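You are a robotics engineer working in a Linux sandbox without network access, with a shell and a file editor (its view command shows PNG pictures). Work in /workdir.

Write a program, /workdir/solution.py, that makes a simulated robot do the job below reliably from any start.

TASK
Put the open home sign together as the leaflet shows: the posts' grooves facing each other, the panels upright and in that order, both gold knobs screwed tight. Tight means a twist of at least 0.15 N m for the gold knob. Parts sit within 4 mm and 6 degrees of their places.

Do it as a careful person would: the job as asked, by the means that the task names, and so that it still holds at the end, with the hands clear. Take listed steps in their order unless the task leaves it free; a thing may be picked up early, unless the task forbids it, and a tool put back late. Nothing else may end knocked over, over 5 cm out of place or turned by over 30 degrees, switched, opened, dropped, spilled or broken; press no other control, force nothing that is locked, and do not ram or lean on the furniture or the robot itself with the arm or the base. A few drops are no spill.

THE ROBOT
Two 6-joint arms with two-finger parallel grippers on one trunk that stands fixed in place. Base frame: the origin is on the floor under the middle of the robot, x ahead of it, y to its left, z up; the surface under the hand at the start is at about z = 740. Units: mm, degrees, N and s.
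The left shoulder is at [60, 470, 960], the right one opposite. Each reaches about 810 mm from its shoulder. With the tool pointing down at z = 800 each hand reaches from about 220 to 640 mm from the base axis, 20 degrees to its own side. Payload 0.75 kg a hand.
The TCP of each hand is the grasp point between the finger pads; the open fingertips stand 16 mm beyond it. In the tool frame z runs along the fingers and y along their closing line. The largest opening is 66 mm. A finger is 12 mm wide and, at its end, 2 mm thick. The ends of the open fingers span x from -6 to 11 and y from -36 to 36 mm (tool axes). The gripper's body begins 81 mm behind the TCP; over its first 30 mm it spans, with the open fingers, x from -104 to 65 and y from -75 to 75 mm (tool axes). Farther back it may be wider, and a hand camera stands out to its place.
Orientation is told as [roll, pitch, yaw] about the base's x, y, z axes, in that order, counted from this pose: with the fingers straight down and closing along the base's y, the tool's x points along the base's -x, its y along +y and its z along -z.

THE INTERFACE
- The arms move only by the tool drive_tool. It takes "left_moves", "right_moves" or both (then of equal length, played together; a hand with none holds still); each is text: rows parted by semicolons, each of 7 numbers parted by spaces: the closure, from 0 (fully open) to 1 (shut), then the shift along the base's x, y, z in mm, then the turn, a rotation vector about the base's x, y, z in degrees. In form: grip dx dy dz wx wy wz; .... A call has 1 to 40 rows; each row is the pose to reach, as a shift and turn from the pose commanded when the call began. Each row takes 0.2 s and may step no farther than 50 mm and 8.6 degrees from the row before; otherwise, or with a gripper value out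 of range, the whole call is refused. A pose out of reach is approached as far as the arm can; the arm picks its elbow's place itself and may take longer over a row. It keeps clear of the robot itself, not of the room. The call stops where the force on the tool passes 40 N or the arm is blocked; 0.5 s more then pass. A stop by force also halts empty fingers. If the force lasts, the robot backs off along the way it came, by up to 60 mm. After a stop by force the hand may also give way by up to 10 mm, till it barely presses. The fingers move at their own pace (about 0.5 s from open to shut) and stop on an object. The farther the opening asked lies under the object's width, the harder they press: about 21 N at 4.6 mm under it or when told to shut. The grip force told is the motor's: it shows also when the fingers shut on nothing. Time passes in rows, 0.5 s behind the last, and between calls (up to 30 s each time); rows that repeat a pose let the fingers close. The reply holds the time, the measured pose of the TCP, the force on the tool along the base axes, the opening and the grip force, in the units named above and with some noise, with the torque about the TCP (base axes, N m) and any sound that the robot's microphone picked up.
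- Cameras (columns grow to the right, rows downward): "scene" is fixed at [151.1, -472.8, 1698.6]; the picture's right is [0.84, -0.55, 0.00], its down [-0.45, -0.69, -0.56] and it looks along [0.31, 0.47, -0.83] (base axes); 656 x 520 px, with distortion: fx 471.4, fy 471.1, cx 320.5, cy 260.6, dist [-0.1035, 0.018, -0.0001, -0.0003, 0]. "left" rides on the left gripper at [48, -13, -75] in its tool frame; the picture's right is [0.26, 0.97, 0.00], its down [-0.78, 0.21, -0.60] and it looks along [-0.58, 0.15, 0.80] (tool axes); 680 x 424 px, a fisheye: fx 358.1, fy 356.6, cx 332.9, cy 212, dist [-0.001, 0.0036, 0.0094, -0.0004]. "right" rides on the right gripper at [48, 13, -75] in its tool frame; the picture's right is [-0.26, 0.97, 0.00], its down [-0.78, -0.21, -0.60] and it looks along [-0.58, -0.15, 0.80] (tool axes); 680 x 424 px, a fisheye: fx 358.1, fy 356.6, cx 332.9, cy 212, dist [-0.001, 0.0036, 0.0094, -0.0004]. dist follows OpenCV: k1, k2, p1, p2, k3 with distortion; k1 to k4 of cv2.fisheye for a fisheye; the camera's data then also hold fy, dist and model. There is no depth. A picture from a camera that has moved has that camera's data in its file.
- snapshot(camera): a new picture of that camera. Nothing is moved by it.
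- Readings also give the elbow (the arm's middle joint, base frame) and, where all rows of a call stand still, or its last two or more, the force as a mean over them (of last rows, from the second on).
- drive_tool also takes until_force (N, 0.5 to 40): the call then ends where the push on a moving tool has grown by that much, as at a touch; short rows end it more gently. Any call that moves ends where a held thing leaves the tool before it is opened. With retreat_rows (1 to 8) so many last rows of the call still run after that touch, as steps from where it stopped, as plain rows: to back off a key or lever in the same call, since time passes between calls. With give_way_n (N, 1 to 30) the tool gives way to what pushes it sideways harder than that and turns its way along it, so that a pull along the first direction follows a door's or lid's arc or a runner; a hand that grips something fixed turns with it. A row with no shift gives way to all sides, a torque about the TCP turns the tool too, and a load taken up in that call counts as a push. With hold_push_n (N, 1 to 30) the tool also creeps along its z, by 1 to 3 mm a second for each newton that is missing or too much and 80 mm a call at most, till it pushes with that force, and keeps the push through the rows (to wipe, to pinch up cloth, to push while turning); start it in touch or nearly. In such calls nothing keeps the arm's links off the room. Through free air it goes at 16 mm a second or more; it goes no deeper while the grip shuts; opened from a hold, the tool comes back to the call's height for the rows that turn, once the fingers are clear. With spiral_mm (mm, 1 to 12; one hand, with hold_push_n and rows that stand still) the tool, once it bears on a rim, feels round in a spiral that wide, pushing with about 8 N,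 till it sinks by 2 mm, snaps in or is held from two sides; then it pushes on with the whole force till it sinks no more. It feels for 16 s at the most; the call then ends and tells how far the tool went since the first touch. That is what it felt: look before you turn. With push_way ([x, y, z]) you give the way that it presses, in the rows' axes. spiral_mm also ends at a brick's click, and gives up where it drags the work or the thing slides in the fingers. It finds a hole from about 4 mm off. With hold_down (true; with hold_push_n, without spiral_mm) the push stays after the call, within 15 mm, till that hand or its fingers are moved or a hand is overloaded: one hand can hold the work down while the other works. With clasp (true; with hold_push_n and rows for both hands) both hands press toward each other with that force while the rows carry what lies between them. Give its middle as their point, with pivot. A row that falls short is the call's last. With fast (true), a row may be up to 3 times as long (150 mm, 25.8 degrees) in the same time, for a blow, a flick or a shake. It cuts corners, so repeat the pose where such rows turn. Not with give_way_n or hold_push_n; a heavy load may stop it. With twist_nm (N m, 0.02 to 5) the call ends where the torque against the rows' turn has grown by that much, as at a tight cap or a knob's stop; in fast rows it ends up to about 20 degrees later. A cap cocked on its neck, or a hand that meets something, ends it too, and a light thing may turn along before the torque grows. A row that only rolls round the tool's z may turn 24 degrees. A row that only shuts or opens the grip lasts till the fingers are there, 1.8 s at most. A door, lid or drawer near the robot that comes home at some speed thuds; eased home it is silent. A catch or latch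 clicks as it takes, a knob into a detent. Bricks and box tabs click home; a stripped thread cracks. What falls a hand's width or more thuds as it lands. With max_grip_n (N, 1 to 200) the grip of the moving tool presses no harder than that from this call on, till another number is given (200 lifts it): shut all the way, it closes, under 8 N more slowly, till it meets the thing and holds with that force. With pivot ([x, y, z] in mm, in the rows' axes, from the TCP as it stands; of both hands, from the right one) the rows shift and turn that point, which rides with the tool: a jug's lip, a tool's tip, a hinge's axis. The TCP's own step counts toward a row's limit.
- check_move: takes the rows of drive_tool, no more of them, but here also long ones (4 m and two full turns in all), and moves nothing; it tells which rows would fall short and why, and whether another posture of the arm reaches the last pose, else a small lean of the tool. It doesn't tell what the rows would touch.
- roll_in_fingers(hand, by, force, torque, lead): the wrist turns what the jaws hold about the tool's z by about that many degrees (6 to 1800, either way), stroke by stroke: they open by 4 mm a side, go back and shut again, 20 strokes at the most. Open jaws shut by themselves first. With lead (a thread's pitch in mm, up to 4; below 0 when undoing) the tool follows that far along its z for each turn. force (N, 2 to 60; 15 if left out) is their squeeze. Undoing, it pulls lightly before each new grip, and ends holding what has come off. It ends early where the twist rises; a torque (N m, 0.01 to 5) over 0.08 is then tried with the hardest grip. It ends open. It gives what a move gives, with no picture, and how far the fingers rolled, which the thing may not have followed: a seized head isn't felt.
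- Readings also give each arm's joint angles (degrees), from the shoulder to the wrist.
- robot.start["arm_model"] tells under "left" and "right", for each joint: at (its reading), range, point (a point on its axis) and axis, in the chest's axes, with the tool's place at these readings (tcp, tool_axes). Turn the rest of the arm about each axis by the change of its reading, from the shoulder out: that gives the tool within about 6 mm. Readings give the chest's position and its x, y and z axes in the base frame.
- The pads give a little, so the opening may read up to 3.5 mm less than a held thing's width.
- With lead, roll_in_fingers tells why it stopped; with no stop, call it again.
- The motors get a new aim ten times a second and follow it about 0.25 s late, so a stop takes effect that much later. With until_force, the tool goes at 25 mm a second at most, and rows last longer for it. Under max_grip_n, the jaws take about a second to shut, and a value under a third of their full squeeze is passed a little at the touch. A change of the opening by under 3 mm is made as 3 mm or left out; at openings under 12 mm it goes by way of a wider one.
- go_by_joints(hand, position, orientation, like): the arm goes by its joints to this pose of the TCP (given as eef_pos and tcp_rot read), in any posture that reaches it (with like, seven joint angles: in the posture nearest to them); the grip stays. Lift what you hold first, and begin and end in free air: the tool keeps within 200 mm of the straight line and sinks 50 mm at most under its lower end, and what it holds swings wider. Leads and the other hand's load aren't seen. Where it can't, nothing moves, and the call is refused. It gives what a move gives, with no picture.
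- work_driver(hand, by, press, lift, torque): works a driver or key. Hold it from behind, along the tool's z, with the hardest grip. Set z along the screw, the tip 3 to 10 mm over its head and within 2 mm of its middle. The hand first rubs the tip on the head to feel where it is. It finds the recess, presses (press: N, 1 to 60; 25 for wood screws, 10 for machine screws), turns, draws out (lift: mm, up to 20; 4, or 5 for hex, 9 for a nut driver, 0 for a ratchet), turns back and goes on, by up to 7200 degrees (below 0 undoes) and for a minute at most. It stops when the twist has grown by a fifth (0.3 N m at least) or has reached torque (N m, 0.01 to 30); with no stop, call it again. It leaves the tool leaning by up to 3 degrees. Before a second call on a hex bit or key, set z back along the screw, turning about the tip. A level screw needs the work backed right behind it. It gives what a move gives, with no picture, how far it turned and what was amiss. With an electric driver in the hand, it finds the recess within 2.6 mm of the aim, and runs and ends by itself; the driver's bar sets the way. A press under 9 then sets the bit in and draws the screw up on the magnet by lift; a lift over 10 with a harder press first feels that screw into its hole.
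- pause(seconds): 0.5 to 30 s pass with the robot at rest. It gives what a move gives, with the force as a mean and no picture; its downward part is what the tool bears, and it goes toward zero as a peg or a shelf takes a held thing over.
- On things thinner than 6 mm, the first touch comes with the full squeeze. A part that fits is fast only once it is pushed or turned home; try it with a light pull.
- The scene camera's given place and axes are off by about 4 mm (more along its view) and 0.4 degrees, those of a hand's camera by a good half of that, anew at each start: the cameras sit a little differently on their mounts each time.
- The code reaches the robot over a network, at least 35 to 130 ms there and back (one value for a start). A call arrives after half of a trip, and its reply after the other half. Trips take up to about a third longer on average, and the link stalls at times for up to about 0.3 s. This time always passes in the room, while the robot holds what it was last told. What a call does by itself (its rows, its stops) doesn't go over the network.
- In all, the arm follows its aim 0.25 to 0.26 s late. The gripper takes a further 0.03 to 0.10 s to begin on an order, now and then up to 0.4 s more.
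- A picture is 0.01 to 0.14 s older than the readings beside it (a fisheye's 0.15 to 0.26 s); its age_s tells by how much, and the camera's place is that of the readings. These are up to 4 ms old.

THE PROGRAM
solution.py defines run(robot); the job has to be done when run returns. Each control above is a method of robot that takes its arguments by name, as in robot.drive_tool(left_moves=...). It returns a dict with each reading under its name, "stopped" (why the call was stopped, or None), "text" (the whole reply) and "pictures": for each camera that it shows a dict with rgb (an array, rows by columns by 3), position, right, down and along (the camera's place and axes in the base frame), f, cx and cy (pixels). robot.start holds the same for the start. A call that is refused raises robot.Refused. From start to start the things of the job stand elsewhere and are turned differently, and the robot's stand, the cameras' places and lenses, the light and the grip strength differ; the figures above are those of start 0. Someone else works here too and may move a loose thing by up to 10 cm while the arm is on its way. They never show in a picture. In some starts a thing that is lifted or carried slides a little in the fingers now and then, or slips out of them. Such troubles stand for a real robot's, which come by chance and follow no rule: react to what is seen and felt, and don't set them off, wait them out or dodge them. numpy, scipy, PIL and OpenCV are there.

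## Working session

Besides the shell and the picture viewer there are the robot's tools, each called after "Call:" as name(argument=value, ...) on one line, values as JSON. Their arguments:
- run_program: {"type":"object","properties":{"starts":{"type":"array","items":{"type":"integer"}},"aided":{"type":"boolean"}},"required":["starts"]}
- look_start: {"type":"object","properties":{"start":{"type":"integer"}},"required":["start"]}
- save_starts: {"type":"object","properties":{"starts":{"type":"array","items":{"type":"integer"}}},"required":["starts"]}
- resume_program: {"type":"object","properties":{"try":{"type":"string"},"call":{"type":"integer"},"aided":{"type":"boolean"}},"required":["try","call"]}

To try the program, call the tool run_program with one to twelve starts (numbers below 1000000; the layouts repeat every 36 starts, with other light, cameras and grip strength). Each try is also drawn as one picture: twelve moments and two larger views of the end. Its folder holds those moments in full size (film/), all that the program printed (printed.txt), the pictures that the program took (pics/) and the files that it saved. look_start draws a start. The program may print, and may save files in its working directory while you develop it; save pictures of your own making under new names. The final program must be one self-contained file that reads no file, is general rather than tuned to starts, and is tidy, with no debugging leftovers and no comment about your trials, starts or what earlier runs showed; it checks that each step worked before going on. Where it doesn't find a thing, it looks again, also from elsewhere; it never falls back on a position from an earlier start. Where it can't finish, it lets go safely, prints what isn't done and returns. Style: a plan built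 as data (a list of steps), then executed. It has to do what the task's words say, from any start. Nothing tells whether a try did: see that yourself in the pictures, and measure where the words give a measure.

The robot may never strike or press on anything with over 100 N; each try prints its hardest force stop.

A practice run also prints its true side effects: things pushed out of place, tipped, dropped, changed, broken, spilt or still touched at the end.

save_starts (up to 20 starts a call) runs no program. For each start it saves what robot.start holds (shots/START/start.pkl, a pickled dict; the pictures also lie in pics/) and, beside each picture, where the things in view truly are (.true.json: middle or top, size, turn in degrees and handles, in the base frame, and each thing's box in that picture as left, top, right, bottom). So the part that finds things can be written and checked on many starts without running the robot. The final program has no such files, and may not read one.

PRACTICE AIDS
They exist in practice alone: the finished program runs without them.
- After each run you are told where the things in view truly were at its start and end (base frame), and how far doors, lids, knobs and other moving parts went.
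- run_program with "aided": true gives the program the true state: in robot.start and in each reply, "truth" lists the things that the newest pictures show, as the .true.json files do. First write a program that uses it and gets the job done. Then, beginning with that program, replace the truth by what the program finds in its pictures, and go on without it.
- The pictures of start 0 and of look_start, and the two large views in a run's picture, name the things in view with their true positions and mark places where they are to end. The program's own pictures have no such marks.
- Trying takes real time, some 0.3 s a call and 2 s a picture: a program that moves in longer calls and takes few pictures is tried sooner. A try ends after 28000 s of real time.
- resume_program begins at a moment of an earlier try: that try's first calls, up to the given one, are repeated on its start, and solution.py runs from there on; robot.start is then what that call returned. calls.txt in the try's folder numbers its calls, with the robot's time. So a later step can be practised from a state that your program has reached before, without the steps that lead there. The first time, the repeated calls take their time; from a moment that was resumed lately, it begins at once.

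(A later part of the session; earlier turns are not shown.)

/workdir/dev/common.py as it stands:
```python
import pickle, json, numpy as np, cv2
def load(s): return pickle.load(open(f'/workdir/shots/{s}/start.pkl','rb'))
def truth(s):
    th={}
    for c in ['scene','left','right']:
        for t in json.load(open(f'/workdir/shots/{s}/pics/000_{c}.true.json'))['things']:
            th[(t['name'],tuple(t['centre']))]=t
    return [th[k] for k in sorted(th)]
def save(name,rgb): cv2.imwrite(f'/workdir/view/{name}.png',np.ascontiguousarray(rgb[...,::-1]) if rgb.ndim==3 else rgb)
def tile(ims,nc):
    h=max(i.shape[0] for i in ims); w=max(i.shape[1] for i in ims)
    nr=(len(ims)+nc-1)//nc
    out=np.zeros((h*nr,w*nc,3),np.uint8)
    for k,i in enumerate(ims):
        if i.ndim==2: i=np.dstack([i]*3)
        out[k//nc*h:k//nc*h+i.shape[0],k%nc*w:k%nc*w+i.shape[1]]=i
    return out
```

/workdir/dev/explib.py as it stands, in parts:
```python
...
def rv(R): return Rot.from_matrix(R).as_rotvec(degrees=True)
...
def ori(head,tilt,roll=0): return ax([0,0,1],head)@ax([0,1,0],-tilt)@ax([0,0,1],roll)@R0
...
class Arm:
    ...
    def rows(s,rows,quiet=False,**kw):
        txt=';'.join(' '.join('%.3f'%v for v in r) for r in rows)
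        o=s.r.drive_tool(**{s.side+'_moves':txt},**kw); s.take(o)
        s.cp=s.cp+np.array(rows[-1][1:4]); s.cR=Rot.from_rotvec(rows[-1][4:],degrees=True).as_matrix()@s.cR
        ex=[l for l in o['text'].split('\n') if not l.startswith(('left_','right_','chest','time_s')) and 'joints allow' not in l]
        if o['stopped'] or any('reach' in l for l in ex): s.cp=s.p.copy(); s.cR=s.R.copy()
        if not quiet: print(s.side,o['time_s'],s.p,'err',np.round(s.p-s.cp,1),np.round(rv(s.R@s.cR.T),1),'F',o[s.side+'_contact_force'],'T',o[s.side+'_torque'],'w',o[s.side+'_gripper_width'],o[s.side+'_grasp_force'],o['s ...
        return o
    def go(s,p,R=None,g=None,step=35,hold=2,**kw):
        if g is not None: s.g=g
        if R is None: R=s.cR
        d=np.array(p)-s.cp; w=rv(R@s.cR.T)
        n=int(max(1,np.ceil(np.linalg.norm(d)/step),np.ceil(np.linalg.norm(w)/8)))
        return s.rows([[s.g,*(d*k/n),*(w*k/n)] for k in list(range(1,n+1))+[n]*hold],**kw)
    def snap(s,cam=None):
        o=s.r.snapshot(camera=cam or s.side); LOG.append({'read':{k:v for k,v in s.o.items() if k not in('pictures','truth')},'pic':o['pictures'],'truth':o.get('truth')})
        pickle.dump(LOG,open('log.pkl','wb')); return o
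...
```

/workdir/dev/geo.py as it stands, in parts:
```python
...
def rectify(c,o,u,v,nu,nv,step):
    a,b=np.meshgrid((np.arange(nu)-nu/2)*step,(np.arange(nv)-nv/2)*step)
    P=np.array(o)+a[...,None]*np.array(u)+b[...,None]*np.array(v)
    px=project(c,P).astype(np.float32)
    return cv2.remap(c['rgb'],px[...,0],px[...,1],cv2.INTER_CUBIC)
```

View /workdir/view/a0.png

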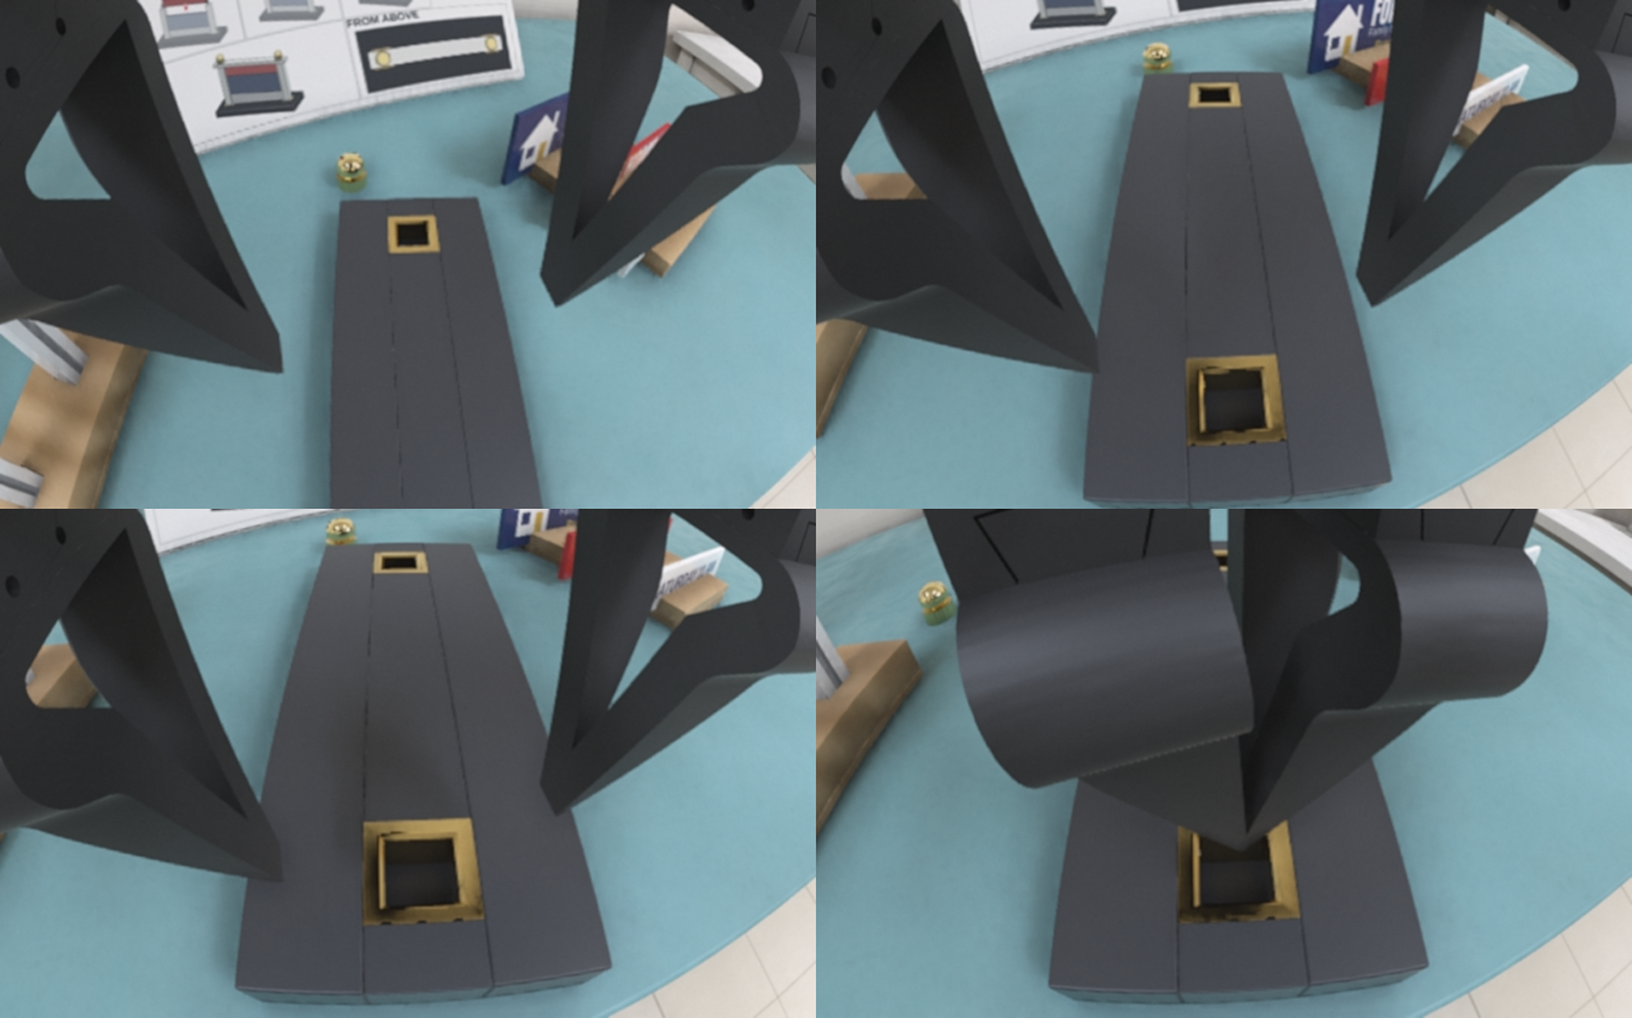

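```bash
cd /workdir; cat dev/explib.py > solution.py; cat >> solution.py <<'E'
def run(robot):
    L=Arm(robot,'left'); R=Arm(robot,'right')
    def foot():
        o=R.snap('scene'); print([(t['centre'],t['yaw'],t['tilt']) for t in o['truth'] if 'foot' in t['name']])
    L.go([300,380,1050],ori(0,0))
    R.go([322,-169,830],ori(0,0))
    R.go([319,-169,800],ori(-13,0),g=1,hold=5); R.snap()
    R.go([319,-169,775]); R.snap()
    R.go([319,-169,757],step=5); R.snap(); foot()
    for k in range(1,8):
        R.go([319,-169-15*k,757],step=5); 
    foot(); R.snap()
    for k in range(1,4):
        R.go([319+15*k,-274,757],step=5); 
    foot()
    R.go(R.p+[0,0,0]); R.go(R.cp+[0,0,100]); foot()
E
```

```text
(no output)
```

Call:
run_program(starts=[24], aided=true)

```text
start 24: the program ran to its end; ended at 30 s after 25 calls; force stops 0; side effects: none; picture: runs/007_start24/film.png
truly, at the start (base frame, mm): black sign foot middle [417.0, -191.0, 752.0], turned -13.0 degrees; white grooved post middle [390.0, 51.0, 833.0], turned -112.0 degrees; white grooved post middle [465.0, 22.0, 833.0], turned -112.0 degrees; white times panel middle [484.0, -438.0, 764.0], turned -68.0 degrees; blue sale panel middle [595.0, -393.0, 782.0], turned -68.0 degrees; red open home panel middle [539.0, -415.0, 766.0], turned -68.0 degrees; white top rail middle [462.0, 307.0, 746.0], turned 8.0 degrees; gold knob middle [566.0, -18.0, 754.0], turned -172.0 degrees; gold knob middle [603.0, -190.0, 754.0], turned -75.0 degrees; post block middle [428.0, 36.0, 754.0], turned -112.0 degrees; panel stand middle [539.0, -415.0, 749.0], turned -68.0 degrees
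truly, at the end (base frame, mm): black sign foot middle [442.0, -255.0, 752.0], turned 1.0 degrees; white grooved post middle [390.0, 51.0, 833.0], turned -112.0 degrees; white grooved post middle [465.0, 22.0, 833.0], turned -112.0 degrees; white times panel middle [484.0, -438.0, 764.0], turned -68.0 degrees; blue sale panel middle [595.0, -393.0, 782.0], turned -68.0 degrees; red open home panel middle [539.0, -415.0, 766.0], turned -68.0 degrees; white top rail middle [462.0, 307.0, 746.0], turned 8.0 degrees; gold knob middle [566.0, -18.0, 754.0], turned -172.0 degrees; gold knob middle [603.0, -190.0, 754.0], turned -75.0 degrees; panel stand middle [539.0, -415.0, 749.0], turned -68.0 degrees; post block middle [428.0, 36.0, 754.0], turned -112.0 degrees
left 2.8 [ 300.8  380.6 1054. ] err [0.8 0.6 4. ] [-0.3  0.1  0. ] F [9.1, -1.8, 2.4] T [0.07, 0.04, -0.01] w 65.9 0.1 None []
right 5.4 [ 322.3 -170.   835.7] err [ 0.3 -1.   5.7] [ 0.5 -0.4 -0.2] F [0.7, 1.1, 5.3] T [-0.22, 0.29, -0.06] w 65.9 0.0 None []
right 7.4 [ 319.9 -170.1  805.4] err [ 0.9 -1.1  5.4] [ 0.2 -0.7 -0.1] F [0.3, 0.5, 5.1] T [-0.11, 0.23, -0.08] w 0.0 25.9 None []
right 8.7 [ 319.3 -169.3  779.9] err [ 0.3 -0.3  4.9] [ 0.1 -0.7 -0.1] F [2.7, 1.4, 4.2] T [-0.17, 0.27, -0.07] w 0.0 25.8 None []
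right 10.7 [ 319.9 -169.1  765.8] err [ 0.9 -0.1  8.8] [ 0.3 -1.   0. ] F [-0.6, -0.2, 13.9] T [-0.12, 0.35, -0.04] w 0.0 25.9 None []
[([417.0, -191.0, 752.0], -13.0, 0)]
right 12.5 [ 319.1 -175.5  764.2] err [0.1 8.5 7.2] [ 1.  -1.5  0.3] F [7.3, 12.5, 3.3] T [-0.1, 0.16, 0.05] w 0.0 25.7 None []
right 14.1 [ 316.1 -185.6  764.3] err [-2.9 13.4  7.3] [ 1.3 -1.7  2.1] F [6.4, 15.6, 3.4] T [-0.34, 0.16, 0.24] w 0.0 25.9 None []
right 15.7 [ 314.3 -198.5  764.7] err [-4.7 15.5  7.7] [ 1.3 -1.6  2.1] F [5.3, 15.3, 4.8] T [-0.29, 0.06, 0.14] w 0.0 25.0 None []
right 17.3 [ 313.9 -214.3  764.9] err [-5.1 14.7  7.9] [ 1.2 -1.5  2.2] F [3.7, 14.8, 5.4] T [-0.26, 0.08, 0.16] w 0.0 25.6 None []
right 18.9 [ 314.3 -227.8  765.1] err [-4.7 16.2  8.1] [ 1.2 -1.7  3.2] F [5.1, 14.9, 4.4] T [-0.32, 0.29, 0.3] w 0.0 25.8 None []
right 20.5 [ 314.5 -239.9  765.3] err [-4.5 19.1  8.3] [ 1.4 -1.9  4.6] F [5.5, 16.4, 5.8] T [-0.27, 0.28, 0.44] w 0.0 26.0 None []
right 22.1 [ 314.9 -253.8  765.4] err [-4.1 20.2  8.4] [ 1.3 -2.1  5.9] F [6.3, 17.3, 4.8] T [-0.34, 0.35, 0.68] w 0.0 26.0 None []
[([413.0, -242.0, 752.0], 3.0, 0)]
right 24.0 [ 315.3 -255.1  765.5] err [-18.7  18.9   8.5] [ 0.6 -0.6  5.3] F [-21.0, 0.9, 18.2] T [0.38, -0.57, 0.42] w 0.0 25.7 None []
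right 25.6 [ 332.6 -259.1  765.4] err [-16.4  14.9   8.4] [ 0.4 -0.4  4. ] F [-21.1, -1.5, 20.8] T [0.4, -0.6, 0.28] w 0.0 25.9 None []
right 27.2 [ 347.4 -260.7  765.3] err [-16.6  13.3   8.3] [ 0.3 -0.2  3.3] F [-20.7, -2.3, 18.8] T [0.33, -0.57, 0.25] w 0.0 25.4 None []
[([446.0, -253.0, 752.0], 1.0, 0)]
right 28.5 [ 346.5 -260.8  765.7] err [-0.9 -0.1  0.4] [-0.2 -0.5  3. ] F [12.1, 6.3, -6.3] T [-0.2, 0.38, 0.38] w 0.0 26.1 None []
right 30.1 [ 340.9 -264.1  860.6] err [-6.5 -3.4 -4.7] [-0.8  0.5  0.3] F [1.0, 0.5, -8.1] T [0.11, -0.28, 0.07] w 0.0 25.3 None []
[([442.0, -255.0, 752.0], 1.0, 0)]
```

```bash
cd /workdir/dev; python3 -c "
from common import *
ims=[cv2.resize(load(s)['pictures']['scene']['rgb'],None,fx=.5,fy=.5,interpolation=cv2.INTER_AREA) for s in range(6,36)]
save('a0',tile(ims,6))"
```

```text
(no output)
```

View /workdir/view/a0.png

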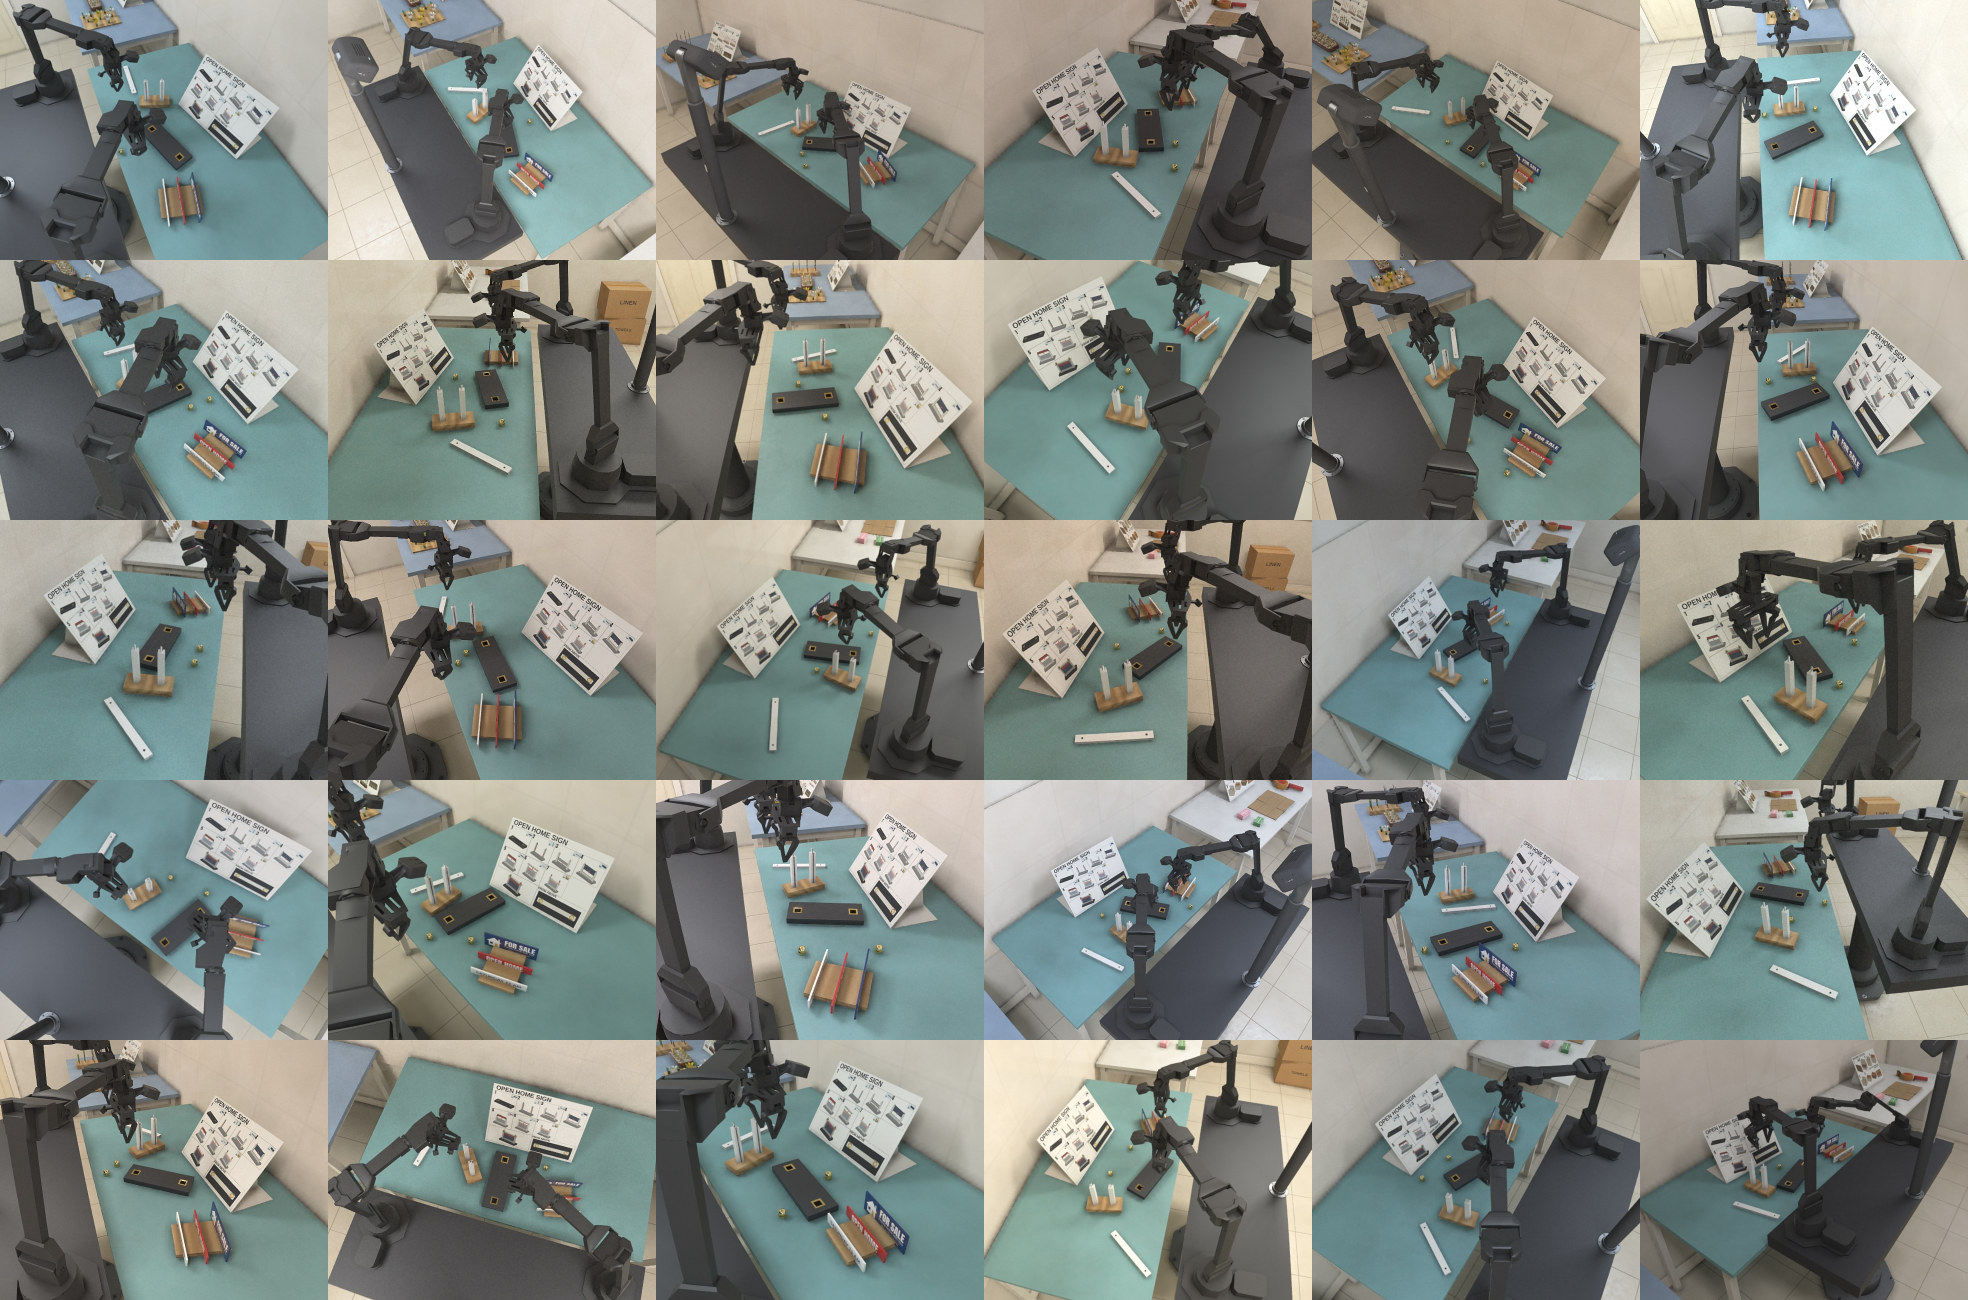

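```bash
cd /workdir/dev; cat > top.py <<'E'
from common import *; from geo import *
ims=[]
for s in range(36):
    c=load(s)['pictures']['scene']
    st=4.
    im=rectify(c,[500,0,740],[0,-1,0],[-1,0,0],325,210,st).copy()
    to=lambda x,y:(int(162.5-y/st),int(105-(x-500)/st))
    for sy in (470,-470): cv2.circle(im,to(60,sy),int(570/st),(255,255,0),1)
    for t in truth(s):
        a=np.radians(t['yaw']); u=np.array([np.cos(a),np.sin(a)]); v=np.array([-u[1],u[0]]); 
        P=[np.array(t['centre'][:2])+u*t['size'][0]/2*i+v*t['size'][1]/2*j for i,j in[(1,1),(1,-1),(-1,-1),(-1,1)]]
        cv2.polylines(im,[np.array([to(*p) for p in P])],True,(255,0,255),1)
    cv2.line(im,to(250,600),to(250,-600),(255,128,0),1)
    cv2.putText(im,str(s),(2,16),0,.6,(255,0,0),2)
    ims.append(im)
save('a0',tile(ims,6))
E
python3 top.py
```

```text
(no output)
```

View /workdir/view/a0.png

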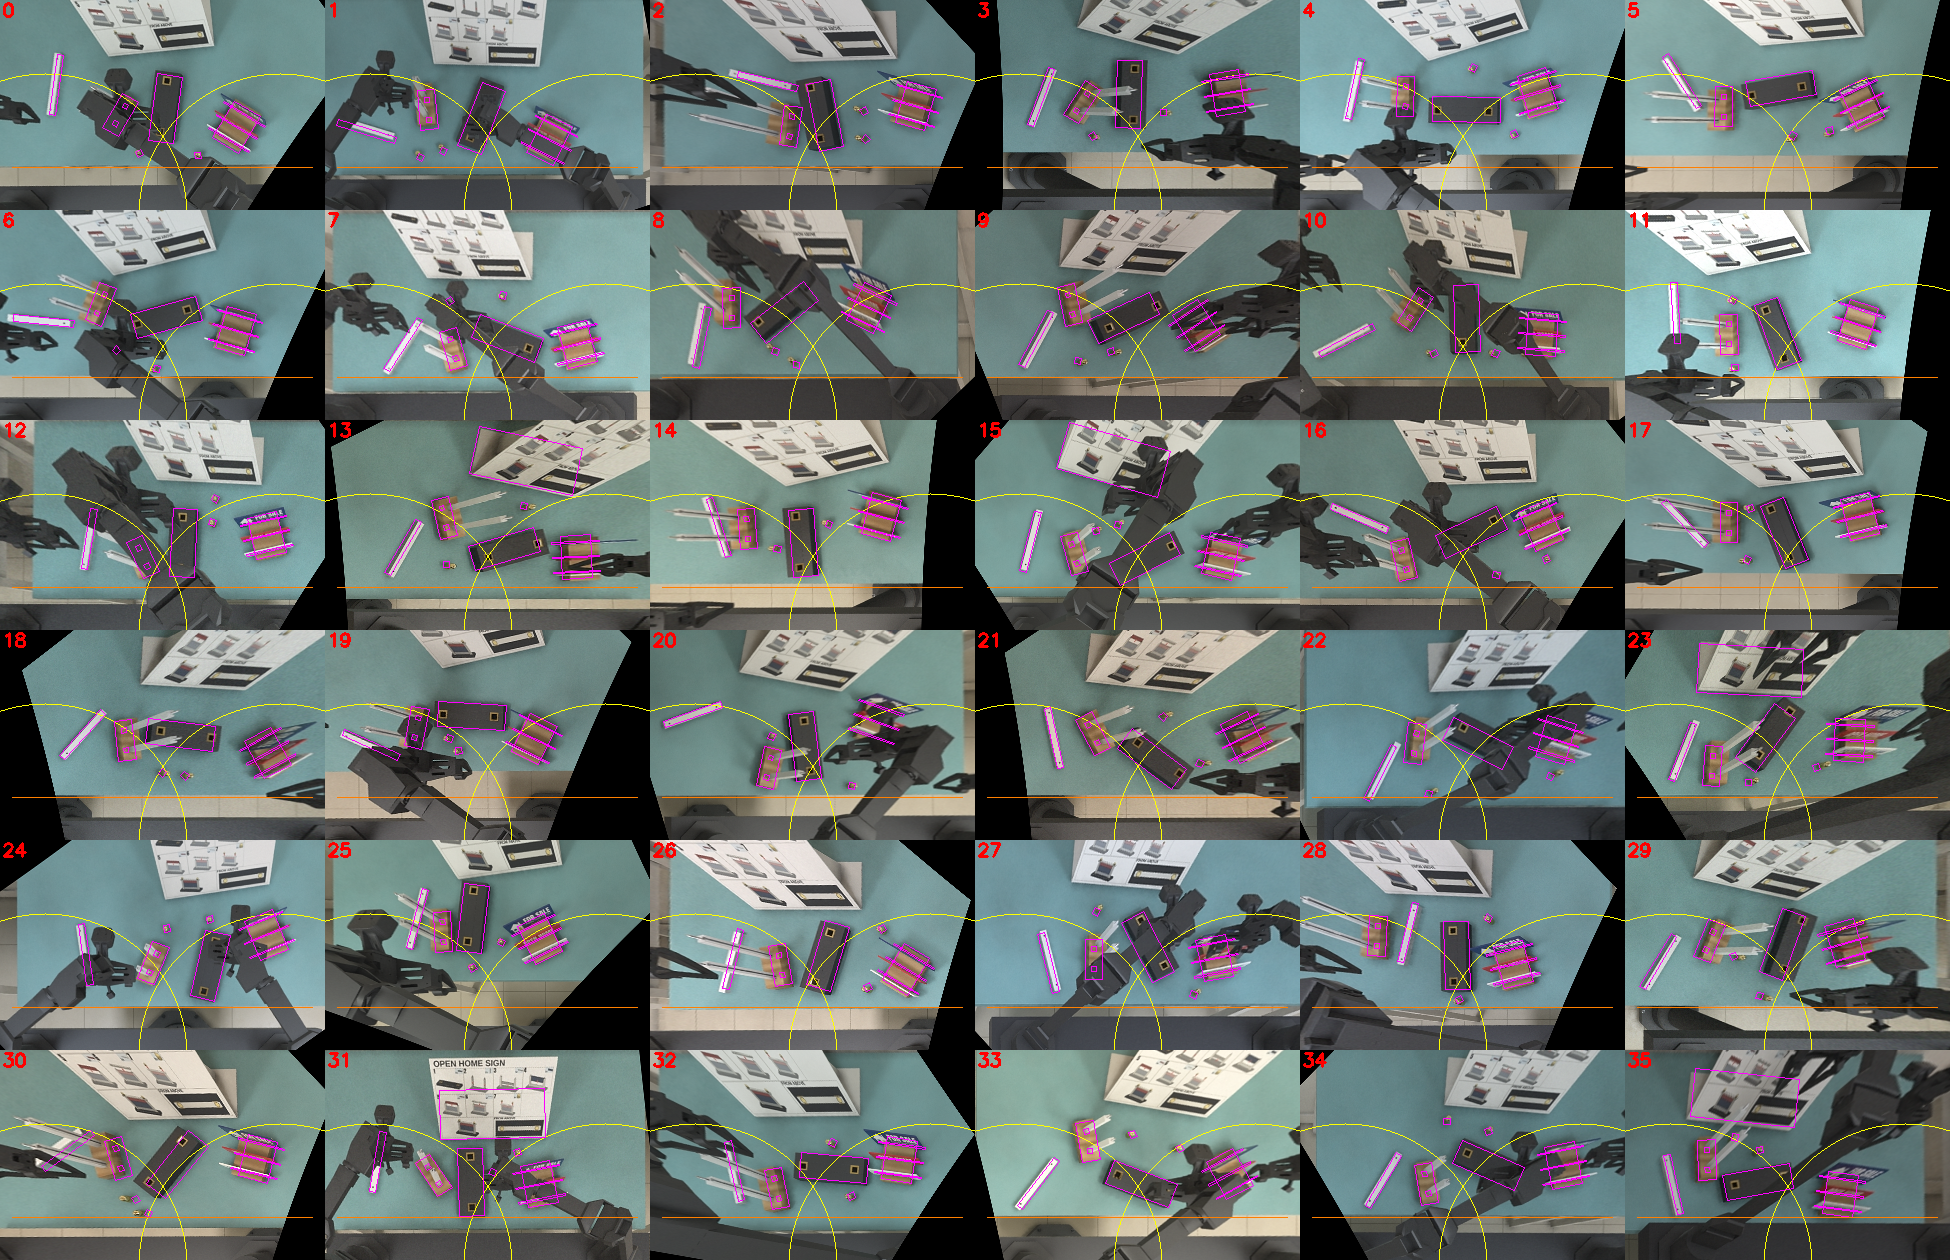

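```bash
cd /workdir; cat > dev/kin.py <<'E'
import numpy as np
from scipy.spatial.transform import Rotation as Rot
def Rz(a): c,s=np.cos(a),np.sin(a); return np.array([[c,-s,0],[s,c,0],[0,0,1.]])
def Ry(a): c,s=np.cos(a),np.sin(a); return np.array([[c,0,s],[0,1.,0],[-s,0,c]])
UP=np.hypot(60,300); BEND=np.arctan2(60,300); FORE=300.; HAND=199.7
def shoulder(side): return np.array([60.,470 if side=='left' else -470,960])
def fk(side,q):
    A=Rz(q[0]); e=shoulder(side)+A@Ry(q[1])@[60,0,300]; B=A@Ry(q[1]+q[2]); w=e+B[:,2]*FORE
    R=B@Rz(q[3])@Ry(q[4])@Rz(q[5]); return w+R[:,2]*HAND,R
def ik(side,p,R):
    w=p-R[:,2]*HAND-shoulder(side); d=np.linalg.norm(w)
    if d>UP+FORE-0.01: return None
    a=np.arctan2(w[1],w[0]); el=np.arccos((d*d-UP*UP-FORE*FORE)/(2*UP*FORE))
    up=np.arctan2(np.hypot(w[0],w[1]),w[2])-np.arctan2(FORE*np.sin(el),UP+FORE*np.cos(el))
    q1=up-BEND; q2=el+BEND
    M=(Rz(a)@Ry(q1+q2)).T@R
    return np.array([a,q1,q2,np.arctan2(M[1,2],M[0,2]),np.arccos(M[2,2]),np.arctan2(M[2,1],-M[2,0])])
E
cat dev/kin.py dev/explib.py > solution.py; cat >> solution.py <<'E'
class Rec:
    def __init__(s,r): s.r=r; s.start=r.start; s.log=[('start',{},r.start)]; s.Refused=r.Refused
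    def __getattr__(s,n):
        def f(**kw):
            o=getattr(s.r,n)(**kw); s.log.append((n,kw,o)); return o
        return f
def jgo(A,p,R):
    q0=ik(A.side,A.cp,A.cR); q1=ik(A.side,np.array(p,float),R)
    n=int(max(2,np.abs(np.degrees(q1-q0)).sum()/7))
    Q=[q0+(q1-q0)*k/n for k in range(1,n+1)]
    while Q:
        part,Q=Q[:18],Q[18:]; rows=[]
        for q in part+([part[-1]]*2 if not Q else []):
            pp,RR=fk(A.side,q); rows.append([A.g,*(pp-A.cp),*rv(RR@A.cR.T)])
        A.rows(rows,quiet=True)
def run(robot):
    robot=Rec(robot); rng=np.random.default_rng(1)
    L=Arm(robot,'left'); R=Arm(robot,'right')
    T={}
    for t in robot.start['truth']: T[t['name']]=np.array(t['centre'])
    home={'left':([250,560,1050],ori(0,0)),'right':([250,-560,1050],ori(0,0))}
    for A in (L,R): jgo(A,*home[A.side])
    robot.snapshot(camera='scene')
    for A,names in ((R,['black sign foot']*9+['panel stand']*6+['post block']*2),(L,['post block']*9+['black sign foot']*5+['white top rail']*3)):
        sg=1 if A.side=='right' else -1
        for nm in names:
            for _ in range(5000):
                tg=T[nm]+rng.normal(0,25,3)*[1,1,0]+[0,0,60 if nm=='post block' else 0]; d=tg-shoulder(A.side); hd=np.degrees(np.arctan2(d[1],d[0]))
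                RR=ori(hd+rng.uniform(-50,50),rng.uniform(-25,30),rng.uniform(-100,100))
                p=tg-RR@(np.array([48,13*sg,-75.])+rng.uniform(230,380)*np.array([-0.45,-0.12*sg,0.885]))
                q=ik(A.side,p,RR)
                if q is None or p[2]<975 or p[0]>520 or p[0]<170 or q[2]<0.5 or abs(q[5])>2.6 or q[4]>2.05 or abs(q[3])>1: continue
                jgo(A,p,RR); robot.snapshot(camera=A.side); break
        jgo(A,*home[A.side])
    pickle.dump(robot.log,open('log.pkl','wb'))
E
```

```text
(no output)
```

Call:
run_program(starts=[24,7,33], aided=true)

```text
start 24: the program ran to its end; ended at 254 s after 108 calls; force stops 0; side effects: none; picture: runs/008_start24/film.png
truly, at the start (base frame, mm): black sign foot middle [417.0, -191.0, 752.0], turned -13.0 degrees; white grooved post middle [390.0, 51.0, 833.0], turned -112.0 degrees; white grooved post middle [465.0, 22.0, 833.0], turned -112.0 degrees; white times panel middle [484.0, -438.0, 764.0], turned -68.0 degrees; blue sale panel middle [595.0, -393.0, 782.0], turned -68.0 degrees; red open home panel middle [539.0, -415.0, 766.0], turned -68.0 degrees; white top rail middle [462.0, 307.0, 746.0], turned 8.0 degrees; gold knob middle [566.0, -18.0, 754.0], turned -172.0 degrees; gold knob middle [603.0, -190.0, 754.0], turned -75.0 degrees; post block middle [428.0, 36.0, 754.0], turned -112.0 degrees; panel stand middle [539.0, -415.0, 749.0], turned -68.0 degrees
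truly, at the end (base frame, mm): black sign foot middle [417.0, -191.0, 752.0], turned -13.0 degrees; white grooved post middle [390.0, 51.0, 833.0], turned -112.0 degrees; white grooved post middle [465.0, 22.0, 833.0], turned -112.0 degrees; white times panel middle [484.0, -438.0, 764.0], turned -68.0 degrees; blue sale panel middle [595.0, -393.0, 782.0], turned -68.0 degrees; red open home panel middle [539.0, -415.0, 766.0], turned -68.0 degrees; white top rail middle [462.0, 307.0, 746.0], turned 8.0 degrees; gold knob middle [566.0, -18.0, 754.0], turned -172.0 degrees; gold knob middle [603.0, -190.0, 754.0], turned -75.0 degrees

start 7: the program ran to its end; ended at 229 s after 95 calls; force stops 0; side effects: none; picture: runs/008_start7/film.png
truly, at the start (base frame, mm): black sign foot middle [407.0, -79.0, 752.0], turned -111.0 degrees; white grooved post middle [326.0, 126.0, 833.0], turned -74.0 degrees; white grooved post middle [403.0, 148.0, 833.0], turned -74.0 degrees; white times panel middle [325.0, -374.0, 764.0], turned -76.0 degrees; blue sale panel middle [442.0, -346.0, 782.0], turned -76.0 degrees; red open home panel middle [383.0, -360.0, 766.0], turned -76.0 degrees; white top rail middle [382.0, 337.0, 746.0], turned 147.0 degrees; gold knob middle [557.0, 149.0, 754.0], turned 129.0 degrees; gold knob middle [579.0, -62.0, 754.0], turned -104.0 degrees; post block middle [364.0, 137.0, 754.0], turned -74.0 degrees; panel stand middle [383.0, -360.0, 749.0], turned -76.0 degrees
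truly, at the end (base frame, mm): black sign foot middle [407.0, -79.0, 752.0], turned -111.0 degrees; white grooved post middle [326.0, 126.0, 833.0], turned -74.0 degrees; white grooved post middle [403.0, 148.0, 833.0], turned -74.0 degrees; white times panel middle [325.0, -374.0, 764.0], turned -76.0 degrees; blue sale panel middle [442.0, -346.0, 782.0], turned -76.0 degrees; red open home panel middle [383.0, -360.0, 766.0], turned -76.0 degrees; white top rail middle [382.0, 337.0, 746.0], turned 147.0 degrees; gold knob middle [557.0, 149.0, 754.0], turned 129.0 degrees; gold knob middle [579.0, -62.0, 754.0], turned -104.0 degrees; panel stand middle [383.0, -360.0, 749.0], turned -76.0 degrees

start 33: the program ran to its end; ended at 220 s after 94 calls; force stops 0; side effects: none; picture: runs/008_start33/film.png
truly, at the start (base frame, mm): black sign foot middle [384.0, -17.0, 752.0], turned 69.0 degrees; white grooved post middle [516.0, 190.0, 833.0], turned -80.0 degrees; white grooved post middle [594.0, 205.0, 833.0], turned -80.0 degrees; white times panel middle [371.0, -398.0, 764.0], turned -61.0 degrees; blue sale panel middle [477.0, -340.0, 782.0], turned -61.0 degrees; red open home panel middle [424.0, -369.0, 766.0], turned -61.0 degrees; white top rail middle [385.0, 396.0, 746.0], turned 142.0 degrees; gold knob middle [582.0, 18.0, 754.0], turned -159.0 degrees; gold knob middle [526.0, -170.0, 754.0], turned 122.0 degrees; panel stand middle [424.0, -369.0, 749.0], turned -61.0 degrees; post block middle [555.0, 198.0, 754.0], turned -80.0 degrees
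truly, at the end (base frame, mm): black sign foot middle [384.0, -17.0, 752.0], turned 69.0 degrees; white grooved post middle [516.0, 190.0, 833.0], turned -80.0 degrees; white grooved post middle [594.0, 205.0, 833.0], turned -80.0 degrees; white times panel middle [371.0, -398.0, 764.0], turned -61.0 degrees; blue sale panel middle [477.0, -340.0, 782.0], turned -61.0 degrees; red open home panel middle [424.0, -369.0, 766.0], turned -61.0 degrees; white top rail middle [385.0, 396.0, 746.0], turned 142.0 degrees; gold knob middle [582.0, 18.0, 754.0], turned -159.0 degrees; gold knob middle [526.0, -170.0, 754.0], turned 122.0 degrees; panel stand middle [424.0, -369.0, 749.0], turned -61.0 degrees
```

```bash
cd /workdir; ls -la runs/*/log.pkl; ls -la --time-style=full-iso runs/ | tail -5
```

```text
-rw-r--r-- 1 agent agent 12168019 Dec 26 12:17 runs/005_start31/log.pkl
-rw-r--r-- 1 agent agent  3476254 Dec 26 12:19 runs/006_start24/log.pkl
-rw-r--r-- 1 agent agent  7582533 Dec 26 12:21 runs/007_start24/log.pkl
-rw-r--r-- 1 agent agent 33567135 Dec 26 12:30 runs/008_start24/log.pkl
-rw-r--r-- 1 agent agent 33521727 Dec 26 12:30 runs/008_start33/log.pkl
-rw-r--r-- 1 agent agent 33527181 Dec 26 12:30 runs/008_start7/log.pkl
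drwxr-xr-x  4 agent agent 4096 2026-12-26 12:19:44.838090083 +0000 006_start24
drwxr-xr-x  4 agent agent 4096 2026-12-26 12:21:20.606094662 +0000 007_start24
drwxr-xr-x  4 agent agent 4096 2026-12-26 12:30:57.278122230 +0000 008_start24
drwxr-xr-x  4 agent agent 4096 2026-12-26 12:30:25.146120694 +0000 008_start33
drwxr-xr-x  4 agent agent 4096 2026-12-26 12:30:36.022121214 +0000 008_start7
```

```bash
cd /workdir; python3 - <<'E'
s=open('solution.py').read()
s=s[:s.index('def run(robot)')]
open('dev/exp2.py','w').write(s)
E
cp dev/exp2.py solution.py; cat >> solution.py <<'E'
def run(robot):
    robot=Rec(robot)
    L=Arm(robot,'left'); R=Arm(robot,'right')
    jgo(R,[420,-480,1000],ori(0,0)); jgo(R,[420,-480,800],ori(0,-25))
    for g in [0,.2,.4,.55,.7,.85,.925,1]:
        R.go(R.cp,g=g,hold=4); robot.snapshot(camera='right')
    R.g=0
    jgo(R,[420,-480,1000],ori(0,0))
    jgo(L,[330,250,1080],ori(-90,55))
    for yaw,g in [(0,0),(90,0),(0,1),(90,1)]:
        R.g=g; jgo(R,[300,-60,980],ori(yaw,0)); R.go(R.cp,hold=3); robot.snapshot(camera='left')
    pickle.dump(robot.log,open('log.pkl','wb'))
E
```

```text
(no output)
```

Call:
run_program(starts=[11])

```text
start 11: the program ran to its end; ended at 58 s after 36 calls; force stops 0; side effects: none; picture: runs/009_start11/film.png
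truly, at the start (base frame, mm): black sign foot middle [427.0, 39.0, 752.0], turned -160.0 degrees; white grooved post middle [383.0, 233.0, 833.0], turned -89.0 degrees; white grooved post middle [463.0, 235.0, 833.0], turned -89.0 degrees; white times panel middle [405.0, -264.0, 764.0], turned -108.0 degrees; blue sale panel middle [519.0, -300.0, 782.0], turned -108.0 degrees; red open home panel middle [462.0, -282.0, 766.0], turned -108.0 degrees; white top rail middle [507.0, 447.0, 746.0], turned -177.0 degrees; gold knob middle [290.0, 210.0, 754.0], turned -179.0 degrees; gold knob middle [560.0, 217.0, 754.0], turned -126.0 degrees; post block middle [423.0, 234.0, 754.0], turned -89.0 degrees; panel stand middle [462.0, -282.0, 749.0], turned -108.0 degrees
truly, at the end (base frame, mm): black sign foot middle [427.0, 39.0, 752.0], turned -160.0 degrees; white grooved post middle [383.0, 233.0, 833.0], turned -89.0 degrees; white grooved post middle [463.0, 235.0, 833.0], turned -89.0 degrees; white times panel middle [405.0, -264.0, 764.0], turned -108.0 degrees; blue sale panel middle [519.0, -300.0, 782.0], turned -108.0 degrees; red open home panel middle [462.0, -282.0, 766.0], turned -108.0 degrees; white top rail middle [507.0, 447.0, 746.0], turned -177.0 degrees; gold knob middle [560.0, 217.0, 754.0], turned -126.0 degrees; post block middle [423.0, 234.0, 754.0], turned -89.0 degrees; panel stand middle [462.0, -282.0, 749.0], turned -108.0 degrees
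right 11.8 [ 411.6 -479.8  808.1] err [-8.4  0.2  8.1] [ 1.1  0.2 -0.6] F [-9.1, 0.1, 3.6] T [0.06, 0.22, -0.09] w 66.0 0.0 None []
right 13.7 [ 412.  -479.5  807.9] err [-8.   0.5  7.9] [ 1.1  0.1 -0.6] F [-6.2, 0.0, 4.7] T [0.08, 0.2, -0.05] w 52.9 0.0 None []
right 15.3 [ 412.1 -479.5  807.9] err [-7.9  0.5  7.9] [ 1.1  0.4 -0.6] F [-11.7, 0.3, 3.0] T [0.02, -0.23, -0.06] w 40.0 0.0 None []
right 17.1 [ 412.4 -479.5  807.9] err [-7.6  0.5  7.9] [ 1.1  0.4 -0.6] F [-6.1, 0.1, 1.9] T [0.05, 0.16, -0.04] w 29.9 0.0 None []
right 19.0 [ 412.7 -479.7  807.8] err [-7.3  0.3  7.8] [ 1.1  0.3 -0.6] F [-5.4, -0.6, 2.5] T [0.04, 0.15, -0.04] w 20.0 0.0 None []
right 20.8 [ 413.  -479.7  807.6] err [-7.   0.3  7.6] [ 1.1  0.3 -0.6] F [-0.9, -1.6, 2.0] T [0.06, 0.21, -0.02] w 9.9 0.1 None []
right 22.7 [ 413.4 -479.6  807.4] err [-6.6  0.4  7.4] [ 1.   0.2 -0.6] F [-1.2, 0.3, 1.5] T [0.07, 0.26, -0.01] w 3.9 0.0 None []
right 24.3 [ 412.9 -479.5  807.5] err [-7.1  0.5  7.5] [ 1.1  0.4 -0.6] F [-11.4, 0.6, 2.5] T [0.01, -0.22, 0.02] w 0.0 26.3 None []
right 43.8 [298.7 -61.7 982.4] err [-1.3 -1.7  2.4] [ 0.3 -0.1  0.1] F [-5.6, -10.9, -2.8] T [0.15, 0.04, 0.0] w 66.0 0.1 None []
right 48.6 [298.  -61.6 981.5] err [-2.  -1.6  1.5] [-0.5  1.7 -0.1] F [-6.7, -9.9, -2.2] T [0.11, 0.08, -0.06] w 66.0 0.0 None []
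right 53.4 [300.4 -60.9 974.6] err [ 0.4 -0.9 -5.4] [-0.5  0.4  0.1] F [5.8, 9.8, 1.5] T [-0.01, 0.15, 0.0] w 0.0 25.4 None []
right 58.2 [297.9 -62.2 979.5] err [-2.1 -2.2 -0.5] [-0.7  1.6 -0. ] F [-5.8, -10.0, -4.4] T [0.11, -0.04, -0.06] w 0.0 25.2 None []
```

```bash
cd /workdir/dev; python3 -c "
from common import *; from geo import *; import glob
L=pickle.load(open(sorted(glob.glob('../runs/*_start11/log.pkl'))[-1],'rb'))
ims=[list(o['pictures'].values())[0]['rgb'] for n,k,o in L if n=='snapshot']
g=lambda i:(255*(i/255.)**.6).astype(np.uint8)
save('a0',tile([g(i) for i in [ims[k] for k in (0,2,3,4,6,7)]],2)); save('a1',tile([g(i[::-1,::-1]) for i in ims[8:]],2))"
```

```text
(no output)
```

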